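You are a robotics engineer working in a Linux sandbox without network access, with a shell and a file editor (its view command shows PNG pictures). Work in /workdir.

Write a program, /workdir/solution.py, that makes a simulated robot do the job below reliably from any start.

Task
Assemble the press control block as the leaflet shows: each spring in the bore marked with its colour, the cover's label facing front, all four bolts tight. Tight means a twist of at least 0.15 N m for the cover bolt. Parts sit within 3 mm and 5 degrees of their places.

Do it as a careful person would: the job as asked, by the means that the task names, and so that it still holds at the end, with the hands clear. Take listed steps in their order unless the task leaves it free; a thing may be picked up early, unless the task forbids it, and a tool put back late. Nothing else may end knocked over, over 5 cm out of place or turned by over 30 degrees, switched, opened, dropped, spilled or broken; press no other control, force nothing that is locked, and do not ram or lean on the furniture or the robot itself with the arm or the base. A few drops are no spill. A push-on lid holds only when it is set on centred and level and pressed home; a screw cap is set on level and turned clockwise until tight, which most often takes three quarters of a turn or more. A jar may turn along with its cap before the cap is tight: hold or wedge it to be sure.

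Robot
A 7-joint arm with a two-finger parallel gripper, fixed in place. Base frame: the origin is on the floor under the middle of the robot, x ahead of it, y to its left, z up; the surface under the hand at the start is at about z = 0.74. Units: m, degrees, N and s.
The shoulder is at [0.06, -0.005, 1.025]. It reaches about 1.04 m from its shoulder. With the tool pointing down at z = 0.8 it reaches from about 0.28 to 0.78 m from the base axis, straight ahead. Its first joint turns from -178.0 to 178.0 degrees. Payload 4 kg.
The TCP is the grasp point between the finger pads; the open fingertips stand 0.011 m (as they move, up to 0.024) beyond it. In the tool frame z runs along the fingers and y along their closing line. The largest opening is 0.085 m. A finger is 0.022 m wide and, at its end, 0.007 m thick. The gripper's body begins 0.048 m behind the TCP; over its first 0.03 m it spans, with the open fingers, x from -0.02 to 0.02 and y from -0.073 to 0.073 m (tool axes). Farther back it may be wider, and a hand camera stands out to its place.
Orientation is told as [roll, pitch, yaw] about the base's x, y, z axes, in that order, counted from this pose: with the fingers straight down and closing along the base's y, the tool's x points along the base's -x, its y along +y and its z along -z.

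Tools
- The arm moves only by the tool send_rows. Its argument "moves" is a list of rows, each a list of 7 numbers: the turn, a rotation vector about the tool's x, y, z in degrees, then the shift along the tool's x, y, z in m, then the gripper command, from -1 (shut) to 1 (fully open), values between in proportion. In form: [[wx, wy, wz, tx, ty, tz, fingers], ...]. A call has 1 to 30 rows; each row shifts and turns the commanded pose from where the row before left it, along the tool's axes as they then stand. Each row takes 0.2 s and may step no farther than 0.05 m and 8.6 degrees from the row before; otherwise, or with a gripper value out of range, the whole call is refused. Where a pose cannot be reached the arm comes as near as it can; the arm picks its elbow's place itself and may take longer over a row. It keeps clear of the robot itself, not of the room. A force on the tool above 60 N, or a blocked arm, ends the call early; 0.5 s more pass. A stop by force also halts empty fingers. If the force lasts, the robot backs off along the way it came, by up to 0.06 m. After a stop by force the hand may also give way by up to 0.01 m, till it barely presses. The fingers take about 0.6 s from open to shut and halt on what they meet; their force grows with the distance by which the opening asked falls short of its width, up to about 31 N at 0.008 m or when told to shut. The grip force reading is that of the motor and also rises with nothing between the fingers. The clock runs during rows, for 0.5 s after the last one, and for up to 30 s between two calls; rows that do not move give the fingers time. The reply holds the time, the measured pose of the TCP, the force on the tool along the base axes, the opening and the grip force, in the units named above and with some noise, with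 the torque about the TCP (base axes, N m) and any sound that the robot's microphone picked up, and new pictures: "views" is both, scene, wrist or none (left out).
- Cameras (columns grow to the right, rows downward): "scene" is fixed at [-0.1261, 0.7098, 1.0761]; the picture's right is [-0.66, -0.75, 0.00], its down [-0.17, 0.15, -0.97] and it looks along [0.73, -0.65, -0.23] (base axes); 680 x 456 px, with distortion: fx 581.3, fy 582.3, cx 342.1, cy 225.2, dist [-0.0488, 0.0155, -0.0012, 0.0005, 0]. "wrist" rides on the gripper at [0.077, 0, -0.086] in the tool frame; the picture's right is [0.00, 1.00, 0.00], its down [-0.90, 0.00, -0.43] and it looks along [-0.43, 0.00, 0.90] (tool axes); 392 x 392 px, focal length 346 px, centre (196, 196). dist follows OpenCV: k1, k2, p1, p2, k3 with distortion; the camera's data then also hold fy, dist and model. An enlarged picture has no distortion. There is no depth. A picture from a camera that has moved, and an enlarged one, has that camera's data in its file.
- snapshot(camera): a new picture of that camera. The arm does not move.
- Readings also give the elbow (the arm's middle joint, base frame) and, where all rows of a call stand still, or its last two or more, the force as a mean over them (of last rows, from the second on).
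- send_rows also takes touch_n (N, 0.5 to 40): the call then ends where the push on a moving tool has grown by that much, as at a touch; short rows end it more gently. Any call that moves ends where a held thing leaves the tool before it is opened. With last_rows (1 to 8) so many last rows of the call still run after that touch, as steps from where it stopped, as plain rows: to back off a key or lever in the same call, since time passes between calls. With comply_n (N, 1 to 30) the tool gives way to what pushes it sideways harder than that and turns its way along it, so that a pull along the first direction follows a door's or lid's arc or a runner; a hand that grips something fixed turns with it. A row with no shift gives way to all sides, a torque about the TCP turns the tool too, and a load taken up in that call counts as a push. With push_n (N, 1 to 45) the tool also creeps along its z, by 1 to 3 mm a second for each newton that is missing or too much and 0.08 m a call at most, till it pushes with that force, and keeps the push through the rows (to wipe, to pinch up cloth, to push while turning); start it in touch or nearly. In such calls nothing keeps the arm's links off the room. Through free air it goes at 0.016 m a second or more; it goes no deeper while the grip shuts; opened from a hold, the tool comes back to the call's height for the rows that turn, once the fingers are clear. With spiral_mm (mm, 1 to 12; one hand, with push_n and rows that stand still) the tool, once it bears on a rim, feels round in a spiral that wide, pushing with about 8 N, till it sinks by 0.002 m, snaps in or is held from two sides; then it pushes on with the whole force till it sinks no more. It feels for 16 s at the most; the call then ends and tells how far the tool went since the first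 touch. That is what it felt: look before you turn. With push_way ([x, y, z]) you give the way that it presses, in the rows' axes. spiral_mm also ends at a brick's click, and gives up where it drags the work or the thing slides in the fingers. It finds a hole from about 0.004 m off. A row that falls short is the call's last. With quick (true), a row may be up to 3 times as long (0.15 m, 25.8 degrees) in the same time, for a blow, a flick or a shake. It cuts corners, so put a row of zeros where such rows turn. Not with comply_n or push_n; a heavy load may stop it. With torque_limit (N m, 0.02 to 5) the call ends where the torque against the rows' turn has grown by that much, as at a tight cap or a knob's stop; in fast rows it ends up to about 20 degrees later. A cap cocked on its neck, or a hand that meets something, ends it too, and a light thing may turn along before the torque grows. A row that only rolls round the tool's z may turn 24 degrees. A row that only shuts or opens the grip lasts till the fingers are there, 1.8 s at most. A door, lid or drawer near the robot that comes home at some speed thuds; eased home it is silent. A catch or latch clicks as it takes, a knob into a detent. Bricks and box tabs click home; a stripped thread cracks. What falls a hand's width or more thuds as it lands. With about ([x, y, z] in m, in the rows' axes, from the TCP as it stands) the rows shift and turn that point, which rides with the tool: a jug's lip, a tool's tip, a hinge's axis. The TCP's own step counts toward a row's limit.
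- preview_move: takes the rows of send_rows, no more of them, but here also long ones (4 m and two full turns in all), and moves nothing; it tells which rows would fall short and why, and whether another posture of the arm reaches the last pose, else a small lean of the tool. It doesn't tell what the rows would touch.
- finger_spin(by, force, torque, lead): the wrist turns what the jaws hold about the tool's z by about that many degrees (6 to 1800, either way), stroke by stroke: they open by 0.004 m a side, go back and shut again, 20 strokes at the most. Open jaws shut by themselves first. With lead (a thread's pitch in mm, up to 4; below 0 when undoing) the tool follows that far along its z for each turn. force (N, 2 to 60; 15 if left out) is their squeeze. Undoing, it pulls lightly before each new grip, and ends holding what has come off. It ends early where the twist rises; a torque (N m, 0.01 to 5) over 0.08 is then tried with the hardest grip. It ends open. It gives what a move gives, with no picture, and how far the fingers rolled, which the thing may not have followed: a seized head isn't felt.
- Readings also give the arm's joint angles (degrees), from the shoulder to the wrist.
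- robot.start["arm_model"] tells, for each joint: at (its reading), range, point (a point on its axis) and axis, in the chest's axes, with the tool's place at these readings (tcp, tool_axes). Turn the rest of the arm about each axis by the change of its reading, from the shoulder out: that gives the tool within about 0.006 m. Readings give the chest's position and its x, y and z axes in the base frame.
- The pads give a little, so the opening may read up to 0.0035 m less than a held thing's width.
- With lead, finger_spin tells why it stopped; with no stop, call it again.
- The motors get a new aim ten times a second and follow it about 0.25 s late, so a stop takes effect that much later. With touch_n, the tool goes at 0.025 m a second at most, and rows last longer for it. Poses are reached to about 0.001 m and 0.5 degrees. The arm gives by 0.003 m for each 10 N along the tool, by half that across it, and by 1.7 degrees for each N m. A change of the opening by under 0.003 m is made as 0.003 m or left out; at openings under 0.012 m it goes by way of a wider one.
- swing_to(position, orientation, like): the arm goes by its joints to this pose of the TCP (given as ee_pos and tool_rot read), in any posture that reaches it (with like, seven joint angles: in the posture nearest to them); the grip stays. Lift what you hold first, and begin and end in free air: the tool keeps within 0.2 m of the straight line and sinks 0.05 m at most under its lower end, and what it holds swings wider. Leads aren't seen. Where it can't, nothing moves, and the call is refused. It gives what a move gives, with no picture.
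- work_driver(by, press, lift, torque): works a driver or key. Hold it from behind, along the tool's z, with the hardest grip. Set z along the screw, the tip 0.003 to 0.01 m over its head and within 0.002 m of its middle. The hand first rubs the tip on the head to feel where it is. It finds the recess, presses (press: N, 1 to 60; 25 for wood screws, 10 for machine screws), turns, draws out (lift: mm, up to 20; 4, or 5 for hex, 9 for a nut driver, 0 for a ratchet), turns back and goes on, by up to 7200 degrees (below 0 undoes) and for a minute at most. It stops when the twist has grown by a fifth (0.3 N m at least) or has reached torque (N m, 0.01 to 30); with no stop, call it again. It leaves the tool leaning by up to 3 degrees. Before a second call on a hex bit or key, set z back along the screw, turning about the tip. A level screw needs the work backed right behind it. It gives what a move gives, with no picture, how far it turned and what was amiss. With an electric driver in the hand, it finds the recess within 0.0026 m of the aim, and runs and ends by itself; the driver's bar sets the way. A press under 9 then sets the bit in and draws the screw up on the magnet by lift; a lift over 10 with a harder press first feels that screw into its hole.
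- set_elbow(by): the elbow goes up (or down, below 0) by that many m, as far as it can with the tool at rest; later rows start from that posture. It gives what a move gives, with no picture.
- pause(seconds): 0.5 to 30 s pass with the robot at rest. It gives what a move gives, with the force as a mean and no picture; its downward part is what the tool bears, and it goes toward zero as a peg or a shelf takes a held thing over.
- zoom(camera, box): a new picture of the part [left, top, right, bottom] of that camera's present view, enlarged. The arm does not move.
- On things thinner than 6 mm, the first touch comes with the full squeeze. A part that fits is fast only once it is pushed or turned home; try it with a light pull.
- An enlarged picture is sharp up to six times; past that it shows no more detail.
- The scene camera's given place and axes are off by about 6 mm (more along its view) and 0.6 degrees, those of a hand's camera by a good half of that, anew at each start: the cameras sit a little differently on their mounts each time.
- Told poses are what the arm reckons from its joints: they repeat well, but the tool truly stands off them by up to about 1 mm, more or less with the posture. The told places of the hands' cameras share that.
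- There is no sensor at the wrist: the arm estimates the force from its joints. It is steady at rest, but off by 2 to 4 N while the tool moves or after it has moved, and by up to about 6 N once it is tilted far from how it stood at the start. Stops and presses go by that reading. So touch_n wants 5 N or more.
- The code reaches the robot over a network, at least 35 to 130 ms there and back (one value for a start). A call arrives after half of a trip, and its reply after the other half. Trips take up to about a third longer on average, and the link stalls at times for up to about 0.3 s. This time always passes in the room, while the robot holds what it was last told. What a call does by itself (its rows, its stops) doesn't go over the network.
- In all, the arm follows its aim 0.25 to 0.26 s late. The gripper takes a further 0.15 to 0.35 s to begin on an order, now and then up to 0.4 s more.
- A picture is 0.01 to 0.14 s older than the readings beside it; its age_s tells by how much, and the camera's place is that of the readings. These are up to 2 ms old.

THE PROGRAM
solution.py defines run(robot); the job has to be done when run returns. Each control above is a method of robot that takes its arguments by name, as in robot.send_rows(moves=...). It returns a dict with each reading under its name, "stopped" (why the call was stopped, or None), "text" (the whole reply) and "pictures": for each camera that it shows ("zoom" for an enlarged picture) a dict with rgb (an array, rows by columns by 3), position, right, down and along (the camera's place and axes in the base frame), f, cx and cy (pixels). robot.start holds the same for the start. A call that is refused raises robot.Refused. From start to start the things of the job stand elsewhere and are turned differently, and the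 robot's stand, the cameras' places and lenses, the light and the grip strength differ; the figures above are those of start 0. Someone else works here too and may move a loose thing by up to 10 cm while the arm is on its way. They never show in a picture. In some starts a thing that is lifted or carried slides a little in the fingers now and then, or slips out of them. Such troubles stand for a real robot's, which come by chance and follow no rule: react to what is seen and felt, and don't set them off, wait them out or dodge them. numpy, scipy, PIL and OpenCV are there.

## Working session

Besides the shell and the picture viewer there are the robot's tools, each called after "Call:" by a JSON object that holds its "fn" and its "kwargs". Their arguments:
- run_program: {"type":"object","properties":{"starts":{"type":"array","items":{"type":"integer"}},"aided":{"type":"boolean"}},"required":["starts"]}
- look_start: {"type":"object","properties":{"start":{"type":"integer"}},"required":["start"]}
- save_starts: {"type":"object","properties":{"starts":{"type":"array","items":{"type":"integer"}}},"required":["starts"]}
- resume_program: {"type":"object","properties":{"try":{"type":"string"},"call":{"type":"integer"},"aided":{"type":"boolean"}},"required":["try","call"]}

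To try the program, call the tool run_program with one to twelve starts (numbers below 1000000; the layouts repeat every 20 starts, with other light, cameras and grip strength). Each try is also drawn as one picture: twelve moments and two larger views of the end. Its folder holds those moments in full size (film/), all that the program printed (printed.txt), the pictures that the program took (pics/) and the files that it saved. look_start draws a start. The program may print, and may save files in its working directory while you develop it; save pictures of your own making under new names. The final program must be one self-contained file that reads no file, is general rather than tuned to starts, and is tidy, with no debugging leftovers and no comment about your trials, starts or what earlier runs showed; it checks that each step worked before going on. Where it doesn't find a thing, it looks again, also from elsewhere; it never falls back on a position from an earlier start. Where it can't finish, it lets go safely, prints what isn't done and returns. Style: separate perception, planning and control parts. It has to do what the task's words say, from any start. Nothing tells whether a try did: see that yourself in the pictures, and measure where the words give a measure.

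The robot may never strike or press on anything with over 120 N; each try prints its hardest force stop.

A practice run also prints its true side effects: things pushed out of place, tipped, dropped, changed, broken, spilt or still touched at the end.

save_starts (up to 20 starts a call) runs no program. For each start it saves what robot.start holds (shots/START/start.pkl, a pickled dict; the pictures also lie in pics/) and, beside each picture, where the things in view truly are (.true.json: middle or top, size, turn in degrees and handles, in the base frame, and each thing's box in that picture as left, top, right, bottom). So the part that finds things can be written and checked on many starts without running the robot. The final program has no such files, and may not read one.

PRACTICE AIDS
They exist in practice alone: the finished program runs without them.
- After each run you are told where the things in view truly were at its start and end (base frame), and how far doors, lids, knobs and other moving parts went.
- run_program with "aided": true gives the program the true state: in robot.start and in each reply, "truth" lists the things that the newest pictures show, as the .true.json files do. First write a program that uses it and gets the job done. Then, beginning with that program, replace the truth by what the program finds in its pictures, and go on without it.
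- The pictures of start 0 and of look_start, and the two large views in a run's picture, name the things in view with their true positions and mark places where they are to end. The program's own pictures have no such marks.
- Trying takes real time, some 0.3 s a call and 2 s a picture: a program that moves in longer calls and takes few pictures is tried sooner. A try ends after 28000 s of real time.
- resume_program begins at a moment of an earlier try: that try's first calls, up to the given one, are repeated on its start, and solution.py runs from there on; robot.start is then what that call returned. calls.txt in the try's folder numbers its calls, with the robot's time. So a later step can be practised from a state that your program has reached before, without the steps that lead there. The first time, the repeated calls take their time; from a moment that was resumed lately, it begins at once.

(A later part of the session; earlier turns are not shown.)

```bash
cd /workdir && cat src/a_model.py src/d_survey.py
```

```text
"""Assemble the press control block: cages, poppets, springs, orifice, dowels, cover and bolts.

The file has five sections: the parts' drawings, perception, planning, control and the job.
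Lengths are in metres and angles in degrees; positions are in the robot's base frame.
"""
from contextlib import suppress
from dataclasses import dataclass, field, fields, replace
from functools import cached_property, lru_cache, partial
from itertools import permutations, product

import cv2
import numpy as np
from scipy.optimize import least_squares
from scipy.spatial.transform import Rotation

# ======================================================================================
# The parts' drawings
# ======================================================================================

MM = 0.001
UP = np.array([0.0, 0.0, 1.0])
NOMINAL_TABLE = 0.74

# The block's frame lies in the middle of its top: x from its front to its back, y to the left.
BLOCK_SIZE = np.array([84, 200, 56]) * MM
BORE_PITCH = 56 * MM
BORE_RADIUS = 15.7 * MM
MARK_X = -34.5 * MM
MARK_RADIUS = 6.5 * MM
ORIFICE_HOLE = (16 * MM, -28 * MM)
DOWEL_HOLES = ((16 * MM, 28 * MM), (-16 * MM, -28 * MM))
BOLT_HOLES = tuple((x * MM, y * MM) for x, y in ((18, 82), (-18, -82), (-18, 82), (18, -82)))
COLOURS = ("green", "red", "blue")

# The cover's frame is laid like the block's, so its label faces along -x.
COVER_SIZE = np.array([56, 184, 32]) * MM
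COVER_HOLE_RADIUS = 4.5 * MM

RACK_SIZES = np.array([(37, 281, 18.5), (31, 297, 24.5)]) * MM
KEY_HEIGHT, KEY_STAND_SIZE = 84 * MM, np.array([37, 41, 34]) * MM
LEAFLET_WIDTH, LEAFLET_HEIGHT, LEAFLET_DEPTH, LEAFLET_TILT = 0.42, 0.27, 0.2, 26.0


@dataclass(frozen=True)
class Kind:
    """A round part. Its sizes are given in millimetres and kept in metres."""
    name: str
    look: str               # the paint or shade by which it is found
    radius: float
    length: float
    foot_radius: float
    grip_depth: float       # how far the fingers reach down from its top
    mouth: float            # where its hole begins, over the block's top
    seated: float           # where its top ends, over the block's top
    rings: tuple            # the edges on its top, as (radius, height)
    foot_rings: tuple = ()  # those on its foot, if its ends differ
    ribbed: tuple = ()      # from where to where under its top its flank is grooved
    raised: float = 0       # how far a rack lifts it off the table

    def __post_init__(self):
        def scaled(size):
            return tuple(map(scaled, size)) if isinstance(size, tuple) else size * MM

        for size in fields(self)[2:]:
            object.__setattr__(self, size.name, scaled(getattr(self, size.name)))

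    @property
    def ends_alike(self):
        return not self.foot_rings

    @property
    def lying_tilt(self):
        """Its angle from upright when it lies on a level top."""
        return 90 - np.degrees(np.arctan2(self.radius - self.foot_radius, self.length - self.grip_depth))

    def radius_at(self, depth):
        return np.where(depth < self.grip_depth, self.radius, self.foot_radius)


CAGE = Kind("cage", "grey", 15.5, 54, 15.5, grip_depth=16, mouth=0, seated=10,
            rings=((15, 0), (10.1, 0), (9.1, -1)), foot_rings=((14.1, 0), (6.1, 0)), ribbed=(44, 51))
POPPET = Kind("poppet", "grey", 9, 54, 9, grip_depth=16, mouth=10, seated=18,
              rings=((9, -0.5), (8.5, 0), (7.1, 0), (6.3, -0.8)), foot_rings=((9, -1.2), (7.85, 0)),
              ribbed=(8, 24))
SPRINGS = {colour: Kind(f"{colour} spring", colour, 6, 38, 6, grip_depth=13, mouth=18, seated=26,
                        rings=((5.7, -1), (3.6, -1)), raised=7) for colour in COLOURS}
ORIFICE = Kind("orifice", "brass", 6, 24, 6, grip_depth=9, mouth=0, seated=12,
               rings=((5, 0), (6, -1), (1.2, 0)))
DOWEL = Kind("dowel", "grey", 5, 30, 5, grip_depth=11, mouth=0, seated=14, rings=((4, 0), (5, -1)))
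BOLT = Kind("bolt", "dark", 6.5, 53, 4, grip_depth=8, mouth=32, seated=40,
            rings=((6.4, -0.6), (3.6, 0)), foot_rings=((3.2, 0), (6.4, -45)), raised=5)
BOLT_THREAD = 5 * MM
PARTS_LIST = {CAGE: 3, POPPET: 3, **dict.fromkeys(SPRINGS.values(), 1), ORIFICE: 1, DOWEL: 2, BOLT: 4}


def trace(*words, **values):
    pass


def unit(v):
    return v / np.linalg.norm(v, axis=-1, keepdims=True)


def wrap(angle):
    return (angle + 180.0) % 360.0 - 180.0


def turn_z(angle):
    c, s = np.cos(np.radians(angle)), np.sin(np.radians(angle))
    return np.array([[c, -s, 0.0], [s, c, 0.0], [0.0, 0.0, 1.0]])


def turn_y(angle):
    c, s = np.cos(np.radians(angle)), np.sin(np.radians(angle))
    return np.array([[c, 0.0, s], [0.0, 1.0, 0.0], [-s, 0.0, c]])


def bearing(v):
    return float(np.degrees(np.arctan2(v[1], v[0])))


def flat_distance(p, q):
    return float(np.hypot(p[0] - q[0], p[1] - q[1]))


def box_distance(u, v):
    """The signed distance from a right-angled corner, given those from its two faces."""
    return np.sqrt(np.maximum(u, 0) ** 2 + np.maximum(v, 0) ** 2) + np.minimum(np.maximum(u, v), 0)


@dataclass
class Frame:
    """A level frame: its origin and its turn about the vertical."""
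    origin: np.ndarray
    yaw: float

    def point(self, x, y, z=0.0):
        return self.origin + turn_z(self.yaw) @ (x, y, z)

    def local(self, points):
        return (points - self.origin) @ turn_z(self.yaw)


@dataclass
class Prism:
    """An upright box with rounded sides; its frame lies in the middle of its top."""
    frame: Frame
    half: tuple = (0.0, 0.0)
    radius: float = 0.0

    def beside(self, points):
        """How far the points are from its footprint; below zero inside."""
        local = np.abs(self.frame.local(points))
        return box_distance(local[..., 0] - self.half[0], local[..., 1] - self.half[1]) - self.radius

    def distance(self, points):
        return box_distance(self.beside(points), points[..., 2] - self.frame.origin[2])

    def corners(self, floor, margin=0.0):
        x, y = np.add(self.half, self.radius + margin)
        return np.array([self.frame.point(*corner) for corner in
                         product((-x, x), (-y, y), (floor - self.frame.origin[2], margin))])


@dataclass
class Leaflet:
    """The leaning leaflet; its frame lies in the middle of its foot, with x to its back."""
    frame: Frame

    def distance(self, points):
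        x, y, z = np.moveaxis(self.frame.local(points), -1, 0)
        tilt = np.radians(LEAFLET_TILT)
        return np.max([z * np.sin(tilt) - x * np.cos(tilt), np.abs(y) - LEAFLET_WIDTH / 2,
                       z - LEAFLET_HEIGHT, x - LEAFLET_DEPTH], axis=0) - 5 * MM

    @property
    def footprint(self):
        return Prism(replace(self.frame, origin=self.frame.point(LEAFLET_DEPTH, 0)),
                     (LEAFLET_DEPTH, LEAFLET_WIDTH / 2))

    def corners(self, floor, margin=0.0):
        half = LEAFLET_WIDTH / 2 + 0.012
        outline = ((-margin, floor - self.frame.origin[2]), (LEAFLET_DEPTH, 0),
                   (LEAFLET_HEIGHT * np.tan(np.radians(LEAFLET_TILT)), LEAFLET_HEIGHT + 0.01))
        return np.array([self.frame.point(x, y, z) for x, z in outline for y in (-half, half)])


@dataclass(eq=False)
class Part:
    """A round part: the middle of its top, and its axis from its foot to its top."""
    kind: Kind
    top: np.ndarray
    axis: np.ndarray = field(default_factory=UP.copy)

    @property
    def tilt(self):
        return float(np.degrees(np.arccos(np.clip(self.axis[2], -1, 1))))

    @property
    def middle(self):
        return self.top - self.axis * self.kind.length / 2

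    @property
    def lowest(self):
        kind = self.kind
        depths = np.array([0, kind.grip_depth - 1e-6, kind.length])
        return np.min(self.top[2] - depths * self.axis[2] - kind.radius_at(depths) * np.hypot(*self.axis[:2]))

    @property
    def solid(self):
        level, half = np.hypot(*self.axis[:2]), self.kind.length / 2
        rise = half * abs(self.axis[2]) + self.kind.radius * level
        return Prism(Frame(self.middle + UP * rise, bearing(self.axis)), (half * level, 0), self.kind.radius)

    @property
    def spheres(self):
        """Spheres that fill it, as rows of x, y, z and radius."""
        kind = self.kind
        depths = np.linspace(kind.radius, kind.length - kind.foot_radius, 4)
        return np.c_[self.top - np.outer(depths, self.axis), kind.radius_at(depths)]

    @property
    def skin(self):
        """Points all over its flank."""
        kind, depths = self.kind, np.linspace(0, self.kind.length, 28)[:, None, None]
        around = arc(1, count=16).points @ (turn_z(bearing(self.axis)) @ turn_y(self.tilt)).T
        return (self.top - depths * self.axis + kind.radius_at(depths) * around).reshape(-1, 3)

    def reversed(self):
        return Part(self.kind, self.top - self.axis * self.kind.length, -self.axis)

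    def resting(self, level):
        """The same part, raised or lowered until it touches that level."""
        return replace(self, top=self.top + UP * (level - self.lowest))


def among(part, parts):
    """Whether one of the parts is of the same kind and at the same place."""
    return any(other.kind is part.kind and flat_distance(other.middle, part.middle) < 4 * MM
               for other in parts)


@dataclass(frozen=True)
class Seat:
    """A place for a part: a hole in the block's frame, or the cover's hole over it."""
    kind: Kind
    hole: tuple
    name: str

    def top(self, block):
        """Where the part's top is once it has dropped in; a bolt then rests on its thread."""
        return block.point(*self.hole, self.kind.seated + BOLT_THREAD * (self.kind is BOLT))

    def hover(self, block):
        """Where the part's top is while the camera checks the hole and the grip."""
        return block.point(*self.hole, (0.066 if self.kind is BOLT else 0.036) + self.kind.length)


def cover_solid(frame):
    return Prism(frame, tuple(COVER_SIZE[:2] / 2))


def standing_box(frame, size, table):
    """A box of that size that stands on the table under the frame."""
    return Prism(Frame(np.r_[frame.origin[:2], table + size[2]], frame.yaw), tuple(size[:2] / 2))


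TOOL_DOWN = np.diag([-1.0, 1.0, -1.0])
CAMERA_PLACE = np.array([0.0768, 0.0, -0.086])
CAMERA_ALONG = unit(np.array([-0.4293, 0.0, 0.9031]))
CAMERA_AXES = np.array([(0, 1, 0), np.cross(CAMERA_ALONG, (0, 1, 0)), CAMERA_ALONG]).T
FULL_OPENING = 0.085


def fingertip(opening):
    """How far the fingertips stand beyond the TCP."""
    return float(np.interp(opening, [0, 0.02, 0.04, 0.06, 0.085],
                           [0.024, 0.0235, 0.0215, 0.018, 0.011]))


def finger_boxes(opening):
    """Boxes around the finger on the tool's +y side, as their lowest and highest corners."""
    pad, tip = opening / 2, fingertip(opening)
    return [((-0.011, pad, tip - 0.038), (0.011, pad + 0.0075, tip)),
            ((-0.008, pad + 0.0075, tip - 0.038), (0.008, pad + 0.0135, tip - 0.007)),
            ((-0.016, pad, tip - 0.056), (0.016, pad + 0.03, tip - 0.038))]


def finger_corners(opening, margin=1.5 * MM):
    """The corners of the boxes around both fingers and their knuckles, in the tool's frame."""
    knuckle = (-0.018, opening / 2, -0.06), (0.018, 0.075, fingertip(opening) - 0.05)
    return [np.array(list(product(*zip(np.subtract(low, margin), np.add(high, margin))))) * side
            for low, high in [*finger_boxes(opening), knuckle] for side in ((1, 1, 1), (1, -1, 1))]


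@dataclass
class Pose:
    """A tool pose with a level closing line. A positive lean lifts the camera over the TCP."""
    place: np.ndarray
    heading: float
    lean: float = 0.0

    @property
    def axes(self):
        return turn_z(self.heading) @ turn_y(self.lean) @ TOOL_DOWN

    def moved(self, by):
        return replace(self, place=self.place + by)

    def at_height(self, z):
        return replace(self, place=np.array([self.place[0], self.place[1], z]))

    def toward(self, other, share):
        return Pose(self.place + share * (other.place - self.place),
                    self.heading + share * (other.heading - self.heading),
                    self.lean + share * (other.lean - self.lean))


@dataclass
class Grip:
    """How a thing sits in the hand: the lean at which it is upright, and where its top then is
    from the TCP, in level axes turned by the tool's heading."""
    lean: float
    offset: np.ndarray

    def pose(self, top, heading):
        return Pose(top - turn_z(heading) @ self.offset, heading, self.lean)

    def top(self, pose):
        return pose.place + turn_z(pose.heading) @ turn_y(pose.lean - self.lean) @ self.offset


# ---- The survey of the bench ----

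@dataclass
class Bench:
    """What stands on the table, and what has been put into the block."""
    block: Block
    leaflet: Leaflet = None
    cover: Frame = None
    racks: list = field(default_factory=list)
    key: list = field(default_factory=list)
    parts: list = field(default_factory=list)
    free: list = field(default_factory=list)
    filled: list = field(default_factory=list)
    covered: bool = False

    @property
    def cover_seat(self):
        return Frame(self.block.point(0, 0, COVER_SIZE[2]), self.block.yaw)

    def missing(self):
        """The kinds of which there are too few, on the table and in the block together."""
        kinds = [thing.kind for thing in self.parts + self.filled]
        return [kind for kind, count in PARTS_LIST.items() if kinds.count(kind) < count]

    def bodies(self):
        """The block and the cover."""
        cover = self.cover_seat if self.covered else self.cover
        return [self.block.solid] + ([cover_solid(cover)] if cover else [])

    def small_things(self):
        parts = self.parts + [Part(seat.kind, seat.top(self.block)) for seat in self.filled]
        return self.key + [part.solid for part in parts]

    def solids(self):
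        return self.bodies() + self.racks + self.small_things() + [self.leaflet] * bool(self.leaflet)

    def footprints(self):
        """What covers the table widely: the block, the cover, the leaflet and all behind it."""
        return self.bodies() + ([self.leaflet.footprint] if self.leaflet else [])

    def levels(self, kind, place):
        """The heights on which a part may rest at that place."""
        table = self.block.table
        levels = [table] + [solid.frame.origin[2] for solid in self.bodies() + self.racks
                            if solid.beside(place) < 0.01]
        in_rack = kind.raised and any(rack.beside(place) < -8 * MM for rack in self.racks)
        return levels + [table + kind.raised] * bool(in_rack)

    def lookalikes(self, kind, level):
        """The known things that could be taken for a part of this kind that rests at that level."""
        if kind.look == "grey":
            return self.solids()
        beside = [body for body in self.bodies() if body.frame.origin[2] > level + MM]
        marks = [Prism(Frame(self.block.mark(colour), 0), radius=MARK_RADIUS)
                 for colour in COLOURS if colour == kind.look]
        return beside + marks + self.small_things() + [self.leaflet] * bool(self.leaflet)


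def disc(radius):
    """A round filter kernel with a radius in cells."""
    ticks = np.arange(-np.ceil(radius), np.ceil(radius) + 1)
    return np.clip(radius + 0.5 - np.hypot(*np.meshgrid(ticks, ticks)), 0, 1).astype(np.float32)


class Chart:
    """Lays views over one another on level planes. A thing is sharp only at its own height."""

    HALF, CELL = np.array([0.4, 0.64]), 1.5 * MM

    def __init__(self, views, block):
        self.views = views
        self.table = block.table
        self.corner = Frame(block.point(*-self.HALF, -BLOCK_SIZE[2]), block.yaw)
        self.size = tuple(int(cells) for cells in 2 * self.HALF / self.CELL)
        self.clear = [view.clear for view in views]
        self.bare = self.mean("table", 0, unseen=0.5)
        self.clear = [view.clear * self.over_table(view) for view in views]

    def over_table(self, view):
        """One where the view looks at the table's top or at what stands on it."""
        bare = cv2.erode((self.bare > 0.9).astype(np.uint8), np.ones((7, 7), np.uint8))
        rim = max(cv2.findContours(bare, cv2.RETR_EXTERNAL, cv2.CHAIN_APPROX_SIMPLE)[0],
                  key=cv2.contourArea)
        beyond = np.ones_like(view.clear)
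        view.blot(beyond, np.array([self.place(cell, 0) for cell in cv2.convexHull(rim)[:, 0]]))
        return 1 - beyond

    def place(self, cell, height):
        return self.corner.point(cell[0] * self.CELL, cell[1] * self.CELL, height)

    def lay(self, view, image, height):
        lens = np.array([[view.focal, 0, view.centre[0] - 0.5],
                         [0, view.focal, view.centre[1] - 0.5], [0, 0, 1]])
        plane = np.c_[turn_z(self.corner.yaw)[:, :2] * self.CELL,
                      self.place((0, 0), height) - view.place]
        return cv2.warpPerspective(image, lens @ view.axes.T @ plane, self.size,
                                   flags=cv2.INTER_LINEAR | cv2.WARP_INVERSE_MAP)

    def sums(self, look, height, hiding=()):
        """The summed look at that height, and how many views see each cell past `hiding`."""
        total, count = 0, 0
        for view, clear in zip(self.views, self.clear):
            clear = clear.copy()
            for solid in hiding:
                view.blot(clear, solid.corners(self.table, 2 * MM))
            total += self.lay(view, view.shade(look) * clear, height)
            count += self.lay(view, clear, height)
        return total, count

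    def mean(self, look, height, unseen=0.0):
        total, count = self.sums(look, height)
        return np.where(count > 0.5, total / np.maximum(count, 0.5), unseen).astype(np.float32)

    def erase(self, image, solid, margin):
        """Clear the solid's footprint from the chart."""
        cells = self.corner.local(solid.corners(self.table, margin))[:, :2] / self.CELL
        cv2.fillConvexPoly(image, cv2.convexHull(cells.round().astype(np.int32)), 0)

    def boxes(self, mask, height, narrowest):
        """The upright boxes around the mask's patches, each with its longer side along y."""
        kernel = (disc(narrowest / 2 / self.CELL) > 0.5).astype(np.uint8)
        mask = cv2.morphologyEx(mask.astype(np.uint8), cv2.MORPH_OPEN, kernel)
        for rim in cv2.findContours(mask, cv2.RETR_EXTERNAL, cv2.CHAIN_APPROX_SIMPLE)[0]:
            middle, (across, along), angle = cv2.minAreaRect(rim)
            if across > along:
                across, along, angle = along, across, angle + 90
            yield Prism(Frame(self.place(middle, height), self.corner.yaw + angle),
                        ((across + 1) * self.CELL / 2, (along + 1) * self.CELL / 2))

    def spots(self, look, height, radius, hiding):
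        """How much each cell looks like the middle of a round top of that radius."""
        total, count = self.sums(look, height, hiding)
        inner, outer = disc(radius / self.CELL), disc((radius + 5 * MM) / self.CELL)
        gap = disc((radius + 1.5 * MM) / self.CELL)
        ring = outer - np.pad(gap, (len(outer) - len(gap)) // 2)
        within, around = (cv2.filter2D(total, -1, kernel) / np.maximum(
            cv2.filter2D(count, -1, kernel), 0.9 * kernel.sum()) for kernel in (inner, ring))
        return (within - around) * (cv2.filter2D(count, -1, ring) > 0.8 * ring.sum())


def find_leaflet(chart):
    """The leaflet, from the straight foot of the large patch that hides the table."""
    cell = 4 * chart.CELL
    hidden = cv2.resize(1 - chart.bare, None, fx=0.25, fy=0.25, interpolation=cv2.INTER_AREA)
    width, best = round(LEAFLET_WIDTH / cell), (0.55, None)
    pattern = np.zeros((width + 9 - width % 2, 27), np.float32)
    pattern[:, 11:13] = -1 / (2 * width)
    pattern[:, 13:] = -0.3 / (14 * 8)
    pattern[4:-4, 13:] = 1 / (14 * width)
    for angle in np.arange(-45, 45, 0.5):
        turn = cv2.getRotationMatrix2D((hidden.shape[1] / 2, hidden.shape[0] / 2), angle, 1)
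        turned = cv2.warpAffine(hidden, turn, hidden.shape[::-1], borderValue=0.5)
        _, score, _, foot = cv2.minMaxLoc(cv2.filter2D(turned, -1, pattern))
        if score > best[0]:
            foot = cv2.invertAffineTransform(turn) @ (foot[0] - 0.5, foot[1], 1)
            best = score, Leaflet(Frame(chart.place(4 * foot + 1.5, 0), chart.corner.yaw + angle))
    return best[1]


def cover_outline():
    x, y = COVER_SIZE[:2] / 2
    corners = [(-x, -y, 0), (x, -y, 0), (x, y, 0), (-x, y, 0)]
    return joined([arc(COVER_HOLE_RADIUS, (*hole, 0), count=20) for hole in BOLT_HOLES]
                  + [line(corners[i - 1], corners[i], (30, 12)[i % 2]) for i in range(4)])


def label_evidence(views, cover):
    """Above zero if the label is on the frame's front, below zero if it is on its back."""
    evidence = 0.0
    for view, side in product(views, (1, -1)):
        middle, flanks = (np.array([cover.point(-side * COVER_SIZE[0] / 2, y * MM, z * MM)
                                    for y in places for z in (-13, -16, -19)])
                          for places in (range(-30, 31, 4), (-72, -64, -56, 56, 64, 72)))
        facing = unit(view.place - middle.mean(axis=0)) @ turn_z(cover.yaw) @ (-side, 0, 0)
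        red = view.relative[..., 0].copy()
        if (facing > 0.15 and view.sample(view.clear, np.vstack([middle, flanks])).mean() > 0.95
                and view.sample(view.shade("blue"), flanks).mean() > 0.4):
            paler = np.log(view.sample(red, middle).mean() / np.median(view.sample(red, flanks)))
            evidence += side * facing * np.clip(2.5 * (paler - 0.6), -1, 1)
    return evidence


def find_cover(chart, bench):
    """The cover's frame, turned so that the label is most likely on its front."""
    blue = chart.mean("blue", COVER_SIZE[2])
    for solid in bench.footprints():
        chart.erase(blue, solid, 0.0)
    for box in chart.boxes(cv2.blur(blue, (3, 3)) > 0.7, COVER_SIZE[2], narrowest=0.018):
        if np.all(np.abs(2 * np.array(box.half) - COVER_SIZE[:2]) < (0.012, 0.02)):
            cover = box.frame
            return replace(cover, yaw=wrap(cover.yaw + 180 * (label_evidence(chart.views, cover) < 0)))
    return None


def find_racks(chart, bench):
    height = RACK_SIZES[:, 2].mean()
    white = chart.mean("white", height)
    for solid in bench.footprints():
        chart.erase(white, solid, 8 * MM)
    white = cv2.morphologyEx(white, cv2.MORPH_CLOSE, np.ones((13, 13), np.uint8))
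    racks = []
    for box in chart.boxes(white > 0.6, height, narrowest=0.027):
        if box.half[0] < 0.035 and box.half[1] > 0.1:
            size = min(RACK_SIZES, key=lambda size: abs(size[1] - 2 * box.half[1]))
            if abs(size[1] - 2 * box.half[1]) > 7 * MM:
                size = np.r_[2 * np.array(box.half), RACK_SIZES[:, 2].max()]
            racks.append(standing_box(box.frame, size, chart.table))
    return racks


def find_key(chart, bench):
    """The key's red handle and its stand."""
    red = chart.mean("red", KEY_HEIGHT - 9 * MM)
    for solid in bench.footprints():
        chart.erase(red, solid, 4 * MM)
    return [solid for handle in chart.boxes(red > 0.7, KEY_HEIGHT, narrowest=0.008)
            if handle.half[1] > 0.022 for solid in
            (replace(handle, radius=MM), standing_box(handle.frame, KEY_STAND_SIZE, chart.table))]


def find_parts(chart, bench):
    """The round parts that stand on the table or in a rack, the likeliest first."""
    tall = [solid for solid in (bench.block.solid, bench.leaflet) if solid]
    scores = {}
    for kind, height, weight in [(CAGE, 54, 1.15), (POPPET, 54, 1.0), (DOWEL, 30, 1.0),
                                 (ORIFICE, 24, 1.4), (BOLT, 58, 1.35),
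                                 *((spring, 35, 1.3) for spring in SPRINGS.values())]:
        hiding = tall + bench.racks * (kind.look == "grey")
        scores[kind] = weight * chart.spots(kind.look, height * MM, kind.radius, hiding)
        for solid in bench.footprints() + bench.key + bench.racks * (not kind.raised):
            chart.erase(scores[kind], solid, 0.6 * kind.radius)
    parts = []
    while True:
        kind = max(scores, key=lambda kind: scores[kind].max())
        _, best, _, cell = cv2.minMaxLoc(scores[kind])
        if best < 0.45:
            return parts
        place = chart.place(cell, kind.length)
        racked = any(rack.beside(place) < -10 * MM for rack in bench.racks)
        part = Part(kind, place + UP * kind.raised * racked)
        real = racked or kind is not BOLT
        for other in scores if real else [kind]:
            chart.erase(scores[other], part.solid, other.radius)
        if real:
            parts.append(part)


def find_free_spots(chart):
    """Places on the table with bare table all round, each with that patch's radius."""
    room = cv2.distanceTransform((chart.bare > 0.6).astype(np.uint8), cv2.DIST_L2, 5) * chart.CELL
    return [(chart.place((x, y), 0), room[y, x]) for x in range(0, chart.size[0], 16)
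            for y in range(0, chart.size[1], 16) if room[y, x] > 0.035]


def survey_bench(chart, known):
    """The bench with everything that the chart shows around the block."""
    bench = replace(known, leaflet=find_leaflet(chart) or known.leaflet, cover=None)
    if not bench.covered:
        bench.cover = find_cover(chart, bench)
    racks = find_racks(chart, bench)
    bench.racks = racks if len(racks) >= len(known.racks) else known.racks
    bench.key = find_key(chart, bench) or known.key
    bench.parts = find_parts(chart, bench)
    bench.free = find_free_spots(chart)
    return bench
```

```bash
cd /workdir && cat src/g_plan.py src/e_close.py
```

```text
# ---- Clearance ----

ROOMY, CRAMPED = 6 * MM, 1.5 * MM
FINGER_GAP, RELEASE_GAP = 4 * MM, 3 * MM
LEAST_ENTRY = 5 * MM
TRAVEL_HEIGHT = 0.07    # of the lowest point of hand and load: over every loose part
LEANS = (0, 10, 18, 25, 31, 37, 43)


@lru_cache(maxsize=256)
def hand_spheres(opening):
    """Spheres that cover the hand, as rows of x, y, z and radius in the tool's frame."""
    spheres = [(x, side * y, z, 0) for low, high in finger_boxes(opening) for side in (1, -1)
               for x, y, z in product(*map(np.linspace, low, high, (5, 2, 6)))]
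    for half, z in ((opening / 2 + 0.031, -0.048), (max(0.066, opening / 2 + 0.031), -0.065)):
        spheres += [(x, y, z, 0) for x in (-0.02, 0, 0.02) for y in np.linspace(-half, half, 11)]
    spheres += [(0, 0, z, 0.05) for z in (-0.12, -0.16, -0.2, -0.25, -0.31)]
    return np.array(spheres + [(0.083, 0, -0.098, 0.033), (0.05, 0, -0.125, 0.025)])


def cover_spheres(cover):
    width, length, height = COVER_SIZE
    return np.array([(*cover.point(x, y, z), 0) for y in np.linspace(-length / 2, length / 2, 13)
                     for x in (-width / 2, 0, width / 2) for z in (0, -height)])


@dataclass
class Grasp:
    """How a thing is taken: the pose, the thing's width and spheres, and the fingers' gap to it."""
    pose: Pose
    width: float
    spheres: np.ndarray
    gap: float = FINGER_GAP
    grip: Grip = None
    play: float = 0.0   # how much farther the fingers may close as they turn the thing

    @property
    def held_spheres(self):
        """The thing's spheres in the tool's frame."""
        return np.c_[(self.spheres[:, :3] - self.pose.place) @ self.pose.axes, self.spheres[:, 3]]


def clearance(poses, spheres, solids, table):
    """For each pose, how near the spheres come to the solids or the table."""
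    points = np.array([pose.place + spheres[:, :3] @ pose.axes.T for pose in poses])
    gaps = points[..., 2] - table
    for solid in solids:
        gaps = np.minimum(gaps, solid.distance(points))
    return (gaps - spheres[:, 3]).min(axis=1)


def with_room(bench, poses, spheres):
    """Those of the poses that keep well clear of everything."""
    return [pose for pose in poses if pose and
            clearance([pose], spheres, bench.solids(), bench.block.table)[0] > 0.02]


def in_sight(pose, opening, point, radius):
    """Whether the camera sees a disc at that point past the fingers and what they hold."""
    rim = (point + arc(radius + 3 * MM, count=8).points - pose.place) @ pose.axes
    seen = (rim - CAMERA_PLACE) @ CAMERA_AXES
    rays = CAMERA_PLACE + np.linspace(0.2, 1, 60)[:, None, None] * (rim - CAMERA_PLACE)
    rays[..., 1] = np.abs(rays[..., 1])
    return np.all(np.abs(seen[:, :2]) < 0.52 * seen[:, 2:]) and not any(
        np.all((rays >= (low[0], 0, low[2])) & (rays <= high), axis=-1).any()
        for low, high in finger_boxes(opening))


# ---- Routes ----

def polar(pose):
    """Bearing, radius and height about the shoulder, then the wrist's roll and the lean."""
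    natural = natural_heading(pose.place)
    return np.array([natural - 180, flat_distance(pose.place, SHOULDER), pose.place[2],
                     pose.heading - natural, pose.lean])


def from_polar(angle, radius, z, roll, lean):
    return Pose(SHOULDER * (1, 1, 0) + turn_z(angle) @ (radius, 0, z), angle + 180 + roll, lean)


def eased(pose):
    """The pose, leaning less if the arm cannot take it as it is."""
    poses = (replace(pose, lean=pose.lean - np.copysign(by, pose.lean))
             for by in np.arange(0, abs(pose.lean), 4))
    return next(filter(reachable, poses), pose)


def sweep(start, goal):
    """Poses on the arc about the shoulder from one pose to the other."""
    count = int(max(np.linalg.norm(goal.place - start.place) / 0.042,
                    np.hypot(goal.heading - start.heading, goal.lean - start.lean) / 7)) + 1
    between = np.linspace(polar(start), polar(goal), count + 1)[1:-1]
    return [eased(from_polar(*values)) for values in between] + [goal]


def climb(pose, height, widest):
    """Poses that lead straight up from the pose, then in or out as far as the reach demands."""
    poses = [pose.at_height(z) for z in np.arange(pose.place[2], height, 0.01)]
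    poses = [pose for pose in poses if reachable(pose, slack=5 * MM)][-1:]
    angle, radius, z, roll, lean = polar(pose)
    for shift in sorted(np.arange(-50, 30) * 0.01, key=abs):
        top = from_polar(angle, min(radius, widest) + shift, max(z, height), roll, lean)
        if reachable(top):
            return poses + [top] if shift or widest < radius else [top]
    return poses + [pose.at_height(max(z, height))]


def plan_route(bench, start, goal, spheres):
    """Poses that lead up, over everything on the bench and down to the goal."""
    solids, table = bench.solids(), bench.block.table
    ends = clearance([start, goal], spheres, solids, table)
    enough = np.clip(ends.min() - MM, 7 * MM, 0.012)
    if np.linalg.norm(goal.place - start.place) < 0.12:
        direct = [start.toward(goal, share) for share in np.linspace(0, 1, 12)]
        if clearance(direct, spheres, solids, table).min() > enough and all(map(reachable, direct[1:])):
            return [goal]
    hanging = np.array([np.max(spheres[:, 3] - spheres[:, :3] @ pose.axes[2]) for pose in (start, goal)])
    best = (-np.inf, None)
    for lift, widest in ((0, 1), (0.035, 1), (0.07, 1), (0.07, 0.62), (0.07, 0.48), (0.14, 0.48),
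                         (0.22, 1), (0.22, 0.42)):
        up, down = (climb(pose, table + TRAVEL_HEIGHT + lift + hang, widest)
                    for pose, hang in zip((start, goal), hanging))
        across = up + sweep(up[-1], down[-1]) + down[-2::-1]
        stations = [a.toward(b, share) for a, b in zip(across, across[1:]) for share in (0, 0.5, 1)]
        room = clearance(stations, spheres, solids, table).min()
        room -= 0.004 * sum(not reachable(pose, slack=8 * MM) for pose in across)
        route = across[:1] + across + [goal]    # the doubled pose keeps the corner from being cut
        if room > 0.012:
            return route
        if room > best[0]:
            best = room, route
    return best[1]


# ---- Grasps and placings ----

def headings_at(place, step=10):
    return natural_heading(place) + np.arange(-130, 131, step)


def roll_of(pose):
    return abs(pose.heading - natural_heading(pose.place))


def top_grip(width, depth, lean, ahead=0.0):
    """The grip whose pads cover `depth` of an upright thing, `ahead` of its middle."""
    along = Pose(UP, 0, lean).axes[:, 2]
    pads = fingertip(width) - depth / 2 * np.cos(np.radians(lean))
    return Grip(lean, pads * along + (ahead, 0, depth / 2))


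def workable(pose, rise):
    """Whether the arm takes the pose and can go straight up from it."""
    return roll_of(pose) < WRIST_ROLL_LIMIT and all(
        reachable(pose.moved(UP * z)) for z in (0, rise))


def cramp_cost(room):
    return (2 * np.maximum(ROOMY - room, 0) + 0.1 * np.maximum(0.02 - room, 0)) / MM


def plan_placing(bench, seat, grip):
    """The heading for putting the part in, how far over its seat it is let go, and the cost."""
    block, kind = bench.block, seat.kind
    top, width = seat.top(block), 2 * kind.radius
    spheres = hand_spheres(width + 2 * RELEASE_GAP)
    solids = [solid for solid in bench.solids() if solid.distance(top) < 0.13]
    highest = block.origin[2] + kind.mouth + kind.length - LEAST_ENTRY - top[2]
    drops = np.linspace(MM, min(highest, 0.024), 8)
    best = None
    for heading in headings_at(top):
        hover = grip.pose(seat.hover(block), heading)
        if not (reachable(hover) and reachable(grip.pose(top, heading))):
            continue
        if kind is not BOLT and not any(in_sight(hover, width, block.mark(colour), MARK_RADIUS)
                                        for colour in COLOURS):
            continue
        room = clearance([grip.pose(top + UP * drop, heading) for drop in drops],
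                         spheres, solids, block.table)
        askew = abs(wrap(2 * (heading - block.yaw - 90))) / 2
        costs = ((0.3 * drops + 1.5 * np.maximum(2.5 * MM - room, 0)) / MM
                 + 0.03 * askew + 0.01 * roll_of(hover))
        for drop, cost in zip(drops[room > MM], costs[room > MM]):
            if best is None or cost < best[2]:
                best = heading, drop, cost
    return best


def grasps_of(bench, part):
    """For each grip that has room at the part: its cost, its best heading and the grip."""
    kind, width = part.kind, 2 * part.kind.radius
    others = replace(bench, parts=[other for other in bench.parts if other is not part])
    solids = [solid for solid in others.solids() if solid.distance(part.top) < 0.2]
    spheres = hand_spheres(width + 2 * FINGER_GAP)
    for aheads in ((0,), (4 * MM, -4 * MM, 7 * MM, -7 * MM)):
        roomy = False
        for lean, ahead in product(LEANS, aheads):
            grip = top_grip(width, kind.grip_depth, lean, ahead)
            poses = [grip.pose(part.top, heading) for heading in headings_at(part.top)]
            poses = [pose for pose in poses if workable(pose, 0.07)]
            if not poses:
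                continue
            room = clearance(poses, spheres, solids, bench.block.table)
            costs = (cramp_cost(room) + [0.015 * roll_of(pose) for pose in poses]
                     + 0.12 * lean + 0.5 * abs(ahead) / MM)
            best = np.argmin(costs)
            roomy |= room[best] > ROOMY and lean >= 18
            if room[best] > CRAMPED:
                yield costs[best], poses[best].heading, grip
        if roomy:
            return


def plan_transfer(bench, seat, parts):
    """The one of these parts that is best taken for the seat, its grasp's heading and the grip."""
    grasps = sorted(((*grasp, part) for part in parts for grasp in grasps_of(bench, part)),
                    key=lambda grasp: grasp[0])
    placings, least, best = {}, np.inf, None
    for cost, heading, grip, part in grasps:
        if cost + 1 > least:
            break
        key = (grip.lean, *grip.offset)
        if key not in placings:
            placings[key] = plan_placing(bench, seat, grip)
        if placings[key] and cost + placings[key][2] < least:
            least, best = cost + placings[key][2], (part, heading, grip)
    return best


def look_pose(bench, part, heading, grip):
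    """The pose straight over the grasp, with the fingers clear of anything that may stand there."""
    rise = max(0.022, bench.block.table + 0.065 - part.top[2]) + part.kind.grip_depth
    return grip.pose(part.top + UP * rise, heading)


def assembly_seats(block):
    """The seats of what goes under the cover, in the leaflet's order."""
    bores = [((0.0, block.bore_y[colour]), colour) for colour in COLOURS]
    return ([Seat(kind, hole, f"{kind.name} in the {colour} bore")
             for kind in (CAGE, POPPET) for hole, colour in bores]
            + [Seat(SPRINGS[colour], hole, f"{colour} spring") for hole, colour in bores]
            + [Seat(ORIFICE, ORIFICE_HOLE, "orifice")]
            + [Seat(DOWEL, hole, f"dowel {number}") for number, hole in enumerate(DOWEL_HOLES, 1)])


def bolt_seats():
    """The bolts' seats, crosswise."""
    return [Seat(BOLT, hole, f"bolt {number}") for number, hole in enumerate(BOLT_HOLES, 1)]


def plan_cover(bench):
    """The grip for the cover and the tool's heading from the cover's yaw; None if there is no room."""
    cover, block = bench.cover, bench.block
    seat = block.point(0, 0, COVER_SIZE[2])
    solids = replace(bench, cover=None).solids()
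    best = None
    for lean, turn in product((0, 10, 18, 25, -10), (90, -90)):
        grip = top_grip(COVER_SIZE[0], 0.02, lean, ahead=3 * MM)
        take = unwound(grip.pose(cover.origin, cover.yaw + turn))
        put = unwound(grip.pose(seat, block.yaw + turn))
        if not (reachable(take) and reachable(take.moved(UP * 0.08)) and roll_of(take) < 165
                and workable(put, 0.06)):
            continue
        for gap in (7 * MM, 3 * MM):
            room = clearance([take], hand_spheres(COVER_SIZE[0] + 2 * gap), solids, block.table)[0]
            cost = 0.2 * abs(lean) + 0.03 * roll_of(take) + (2 * max(ROOMY - room, 0) - gap / 2) / MM
            if room > CRAMPED and (best is None or cost < best[0]):
                best = cost, grip, turn, gap
    return best and best[1:]


def side_views(bench, cover):
    """Views from which one of the cover's long sides is seen, the easiest first."""
    poses = []
    for turn, lean in product(range(0, 360, 20), (0, 12, 40, 52)):
        pose = unwound(viewpoint(cover.point(0, 0, -0.016), 0.27, cover.yaw + turn, lean))
        facing = abs(pose.axes @ CAMERA_ALONG @ turn_z(cover.yaw)[:, 0])
        if facing > 0.2 and workable(pose, 0):
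            poses.append((0.004 * roll_of(pose) - min(facing, 0.4), pose))
    return with_room(bench, [pose for _, pose in sorted(poses, key=lambda entry: entry[0])],
                     hand_spheres(FULL_OPENING))


# ---- Standing a fallen part up ----

TURNING_LEANS = (-25, -20, -10, 0, 15, 30, 45, 65, 70)
LEAST_COVER = 6 * MM


def close_views(bench, target):
    """Up to three views of the target from different sides, the steepest first."""
    poses = [viewpoint(target, 0.24, natural_heading(target) + twist, lean)
             for twist in (0, -40, 40, -80, 80) for lean in (NADIR_LEAN, 0, 12, 38, 50, 62)]
    chosen = []
    for pose in sorted(with_room(bench, filter(reachable, poses), hand_spheres(FULL_OPENING)),
                       key=lambda pose: abs(pose.lean - NADIR_LEAN) + 0.05 * roll_of(pose)):
        ray = pose.axes @ CAMERA_ALONG
        if all(ray @ other.axes @ CAMERA_ALONG < np.cos(np.radians(23)) for other in chosen):
            chosen.append(pose)
    return chosen[:3]


def crosswise_grasps(part):
    """Grasps across the part: each with its cost and the lean for setting the part down.

    The part is set down upright if the hand can turn that far, and lying otherwise.
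    """
    kind, width, spheres = part.kind, 2 * part.kind.radius, part.spheres
    depths = np.arange(0.5 * MM, kind.length, MM)
    depths = depths[kind.radius_at(depths) == kind.radius]
    azimuths = [bearing(part.axis)] if 3 < part.tilt < 177 else range(0, 360, 30)
    for side, lean, tilt in product((1, -1), TURNING_LEANS, (0, kind.lying_tilt)):
        down = lean + side * (part.tilt - tilt)
        poses = [unwound(Pose(part.middle, azimuth + 90 + 90 * side, lean)) for azimuth in azimuths]
        if not TURNING_LEANS[0] - 1 < down < TURNING_LEANS[-1] + 2:
            continue
        axis = part.axis @ poses[0].axes
        across = np.array([-axis[2], 0, axis[0]]) * np.copysign(1, axis[0])
        for depth, beyond in product(np.arange(0, kind.length + MM, 4 * MM), np.arange(-6, 11, 1.5) * MM):
            top = (0, 0, fingertip(width)) + depth * axis - beyond * across
            x, _, z = (top - np.outer(depths, axis)).T
            held, firm = (depths[(np.abs(x) < 0.0105) & (np.abs(fingertip(width) - 0.014 - z) < half)]
                          for half in (0.013, 0.0105))
            if len(held) * MM >= LEAST_COVER and min(top[2], top[2] - kind.length * axis[2]) > -0.032:
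                cost = (20 * (tilt > 0) + sum(0.25 * max(16 - len(some), 0) for some in (held, firm))
                        + 0.02 * abs(lean) + 0.08 * abs(held.mean() - kind.length / 2) / MM)
                for pose in poses:
                    grasp = Grasp(replace(pose, place=part.top - pose.axes @ top), width, spheres)
                    yield cost + 0.02 * roll_of(pose), grasp, down


def oblique_grasps(part):
    """Grasps from any side, which only serve to carry a lying part into the open."""
    skin, spheres = part.skin - part.middle, part.spheres
    for heading, lean in product(headings_at(part.middle, 13), (0, 15, -15, 30, 45)):
        axes = Pose(UP, heading, lean).axes
        x, y, z = (skin @ axes).T
        endwise = abs(part.axis @ axes[:, 1])
        for ahead in np.arange(-24, 25, 3) * MM:
            between, held = (np.abs(x - ahead) < half for half in (0.014, 0.008))
            if held.mean() < 0.15:
                continue
            width = np.ptp(y[between])
            play = (width - 2 * part.kind.foot_radius) * (endwise < 0.97)
            for beyond in (1.5 * MM, 3 * MM, 5 * MM, 8 * MM):
                place = (ahead, y[between].min() + width / 2, z[held].mean() + beyond - fingertip(width - play))
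                cost = (36 + 0.05 * abs(lean) + (0.25 * abs(ahead) - 0.5 * beyond) / MM
                        + 16 * endwise * np.sqrt(1 - min(endwise, 1) ** 2))
                yield cost, Grasp(Pose(part.middle + axes @ place, heading, lean), width, spheres, play=play), lean


def carried(part, taken, pose):
    """The part that was taken at one pose, with the tool at another."""
    turn = pose.axes @ taken.axes.T
    return Part(part.kind, pose.place + turn @ (part.top - taken.place), turn @ part.axis)


def resting_pose(part, taken, spot, heading, lean):
    """The pose at which the part, as it was taken, rests on that spot."""
    pose = Pose(spot, heading, lean)
    moved = carried(part, taken, pose)
    return pose.moved(np.r_[(spot - moved.middle)[:2], spot[2] - moved.lowest])


def plan_setting_down(bench, part, grasp, lean):
    """The nearest pose with that lean that sets the held part on free table; None if there is none.

    A part that is laid down must leave room for the grasp that stands it up.
    """
    solids, spheres = bench.solids(), hand_spheres(round(grasp.width + 2 * FINGER_GAP, 3))
    spots = [(spot, min(room, *(solid.distance(spot) for solid in solids), 0.08))
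             for spot, room in bench.free if 0.4 < flat_distance(spot, SHOULDER) < 0.56]
    for spot, room in sorted(spots, key=lambda free: flat_distance(free[0], part.top) - 6 * free[1])[:60]:
        poses = [resting_pose(part, grasp.pose, spot, heading, lean) for heading in headings_at(spot, 26)]
        for pose in sorted(poses, key=lambda pose: abs(roll_of(pose) - 1.3 * max(lean, 0))):
            moved, needed = carried(part, grasp.pose, pose), [pose]
            if moved.tilt > 10:
                needed.append(unwound(Pose(moved.top + UP * 0.012, bearing(moved.axis) + 180, -25)))
            if (room > 0.04 and all(workable(each, 0.06) and roll_of(each) < 125 for each in needed)
                    and clearance(needed, spheres, solids, -np.inf).min() > 0.015):
                return pose
    return None


def plan_righting(bench, part):
    """The grasp and the pose of release that stand the part on free table, or bring that nearer."""
    bench = replace(bench, parts=[other for other in bench.parts if other is not part])
    table = bench.block.table
    solids = [solid for solid in bench.solids() if solid.distance(part.top) < 0.3]
    ends = [part, part.reversed()] if part.kind.ends_alike else [part]
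    options = [(*option, end) for end in ends for option in crosswise_grasps(end)]
    if 30 < part.tilt < 150:
        options += [(*option, part) for option in oblique_grasps(part)]
    hopeless = set()
    for _, grasp, lean, end in sorted(options, key=lambda option: option[0]):
        pose, shut = grasp.pose, hand_spheres(round(grasp.width - grasp.play, 3))
        down = resting_pose(end, pose, np.r_[0, 0, table], 0, lean)
        if (round(lean) in hopeless or clearance([pose, down], shut, [], table).min() < 0.7 * MM
                or not workable(pose, 0.05) or clearance([pose], shut, solids, -np.inf)[0] < 0.5 * MM):
            continue
        for gap in (FINGER_GAP, 2 * MM):
            if clearance([pose], hand_spheres(round(grasp.width + 2 * gap, 3)), solids, -np.inf)[0] > MM:
                if down := plan_setting_down(bench, end, grasp, lean):
                    return replace(grasp, gap=gap), down
                hopeless.add(round(lean))
                break
    return None


# ---- Close looks ----

SURE_FIT = 0.5


def ring_outline(rings):
    return joined(arc(radius, (0, 0, z), count=36) for radius, z in rings)


def shows_look(view, kind, top):
    """Whether an end of a part at that place has the kind's look."""
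    return view.sample(view.shade(kind.look), top + arc(0.75 * kind.radius).points).mean() > 0.3


def locate_part(view, part, reach):
    """The part's top, if the part stands within `reach` of where it was last seen."""
    kind = part.kind
    top, share = locate(view, ring_outline(kind.rings), part.top, reach)
    painted = kind.look not in COLOURS or shows_look(view, kind, top)
    trace("locate", kind.name, share=share, moved=(top - part.top) / MM, painted=painted)
    return top if share > SURE_FIT and painted else None


def seated_offset(view, kind, top):
    """Where a part in its hole has its top, from the given place; None if none is seen there."""
    if kind in SPRINGS.values():
        coil, above = (view.sample(view.shade(kind.look), top + arc(4.6 * MM).points + UP * z).mean()
                       for z in (-2 * MM, 0.025))
        trace("seated", kind.name, coil=coil, above=above)
        return np.zeros(3) if coil > 0.35 and above < 0.2 else None
    outline = ring_outline(kind.rings)
    step = 1.5 * view.pixel_size(top)
    beside = unit(np.cross(UP, view.place - top))
    shifts = np.array([beside * aside + UP * z for aside in np.arange(-1.5 * MM, 1.6 * MM, step)
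                       for z in np.arange(-9 * MM, 0.014, 1.5 * step)])
    rough = shifts[np.argmax(shift_scores(view, outline.placed(top), shifts))]
    shift, share = fit_outline([view], lambda shift: outline.placed(top + shift),
                               rough, (0.3 * MM, 0.3 * MM, 2 * MM))
    trace("seated", kind.name, share=share, shift=shift / MM)
    return shift if share > SURE_FIT else None


def locate_cover(view, cover, reach):
    """The cover's frame, if the cover lies within `reach` of the given one."""
    outline = cover_outline()
    outline = outline.only(view.sample(
        view.clear, outline.placed(cover.origin, turn_z(cover.yaw)).points) > 0.9)
    if len(outline.points) < 40:
        return None
    shifts = level_shifts(reach, 1.5 * view.pixel_size(cover.origin))
    yaws = cover.yaw + np.arange(-2.5, 2.6, 0.5)
    scores = [shift_scores(view, outline.placed(cover.origin, turn_z(yaw)), shifts) for yaw in yaws]
    yaw, shift = np.unravel_index(np.argmax(scores), np.shape(scores))
    values, share = fit_outline([view], lambda v: outline.placed(v[:3], turn_z(v[3])),
                                (*cover.origin + shifts[shift], yaws[yaw]), (MM, MM, 2 * MM, 1))
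    trace("cover", share=share, moved=(values[:3] - cover.origin) / MM, yaw=values[3] - cover.yaw)
    return Frame(values[:3], values[3]) if share > SURE_FIT else None


def block_under_cover(view, block):
    """The block, from the cover that lies on it; None if unseen."""
    level = block.origin[2] + COVER_SIZE[2]
    mask = (cv2.blur(view.shade("blue") * view.clear, (3, 3)) > 0.6).astype(np.uint8)
    for rim in cv2.findContours(mask, cv2.RETR_EXTERNAL, cv2.CHAIN_APPROX_SIMPLE)[0]:
        points = view.on_level(rim[:, 0], level)[:, :2].astype(np.float32)
        middle, (across, along), angle = cv2.minAreaRect(points)
        if across > along:
            across, along, angle = along, across, angle + 90
        if np.all(np.abs(np.array([across, along]) - COVER_SIZE[:2]) < 0.02):
            yaw = block.yaw + wrap(2 * (angle - block.yaw)) / 2
            cover = locate_cover(view, Frame(np.r_[middle, level], yaw), 0.012)
            if cover and abs(cover.origin[2] - level) < 0.012:
                return replace(block, origin=np.r_[cover.origin[:2], block.origin[2]], yaw=cover.yaw)
    return None


def locate_hole(view, near):
    """The mouth of the cover's bolt hole near that place, if it is seen."""
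    mouth, share = locate(view, arc(COVER_HOLE_RADIUS), near, 3 * MM)
    trace("hole", share=share, moved=(mouth - near) / MM)
    return mouth if share > SURE_FIT else None


def play_of_seat(view, seat, block):
    """How far off its bore's axis the poppet stands that is to take a spring; zero for other seats."""
    mouth = block.point(*seat.hole, seat.kind.mouth)
    if seat.kind in SPRINGS.values():
        seen, share = locate(view, ring_outline(POPPET.rings), mouth, 1.5 * MM)
        trace("mouth", share=share, moved=(seen - mouth) / MM)
        if share > SURE_FIT:
            return seen - mouth
    return np.zeros(3)


def measure_cover_grip(view, pose, grip):
    """How the cover now sits in the hand; None if it isn't seen there.

    It can only slide in the plane of the pads and tilt about their closing line.
    """
    top, axes = grip.top(pose), turn_z(pose.heading)
    outline = cover_outline().placed(np.zeros(3), turn_z(90))
    outline = outline.only(view.sample(view.clear, outline.placed(top, axes).points) > 0.9)

    def placed(values):
        return outline.placed(top + axes @ values[:3], axes @ turn_y(pose.lean - grip.lean + values[3]))

    shifts = np.array(list(product(np.arange(-3, 3.1, 0.5), (-0.4, 0, 0.4), np.arange(-10, 2, 0.5)))) * MM
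    tilts = np.arange(-8, 8.1, 0.5)
    scores = [shift_scores(view, placed((0, 0, 0, tilt)), shifts @ axes.T) for tilt in tilts]
    tilt, shift = np.unravel_index(np.argmax(scores), np.shape(scores))
    values, share = fit_outline([view], placed, (*shifts[shift], tilts[tilt]), (0.5 * MM, MM, MM, 1))
    trace("grip", share=share, shift=values[:3] / MM, tilt=values[3])
    if share < SURE_FIT:
        return None
    lean = grip.lean - values[3]
    return Grip(lean, turn_y(lean - pose.lean) @ ((top - pose.place) @ axes + values[:3]))
```

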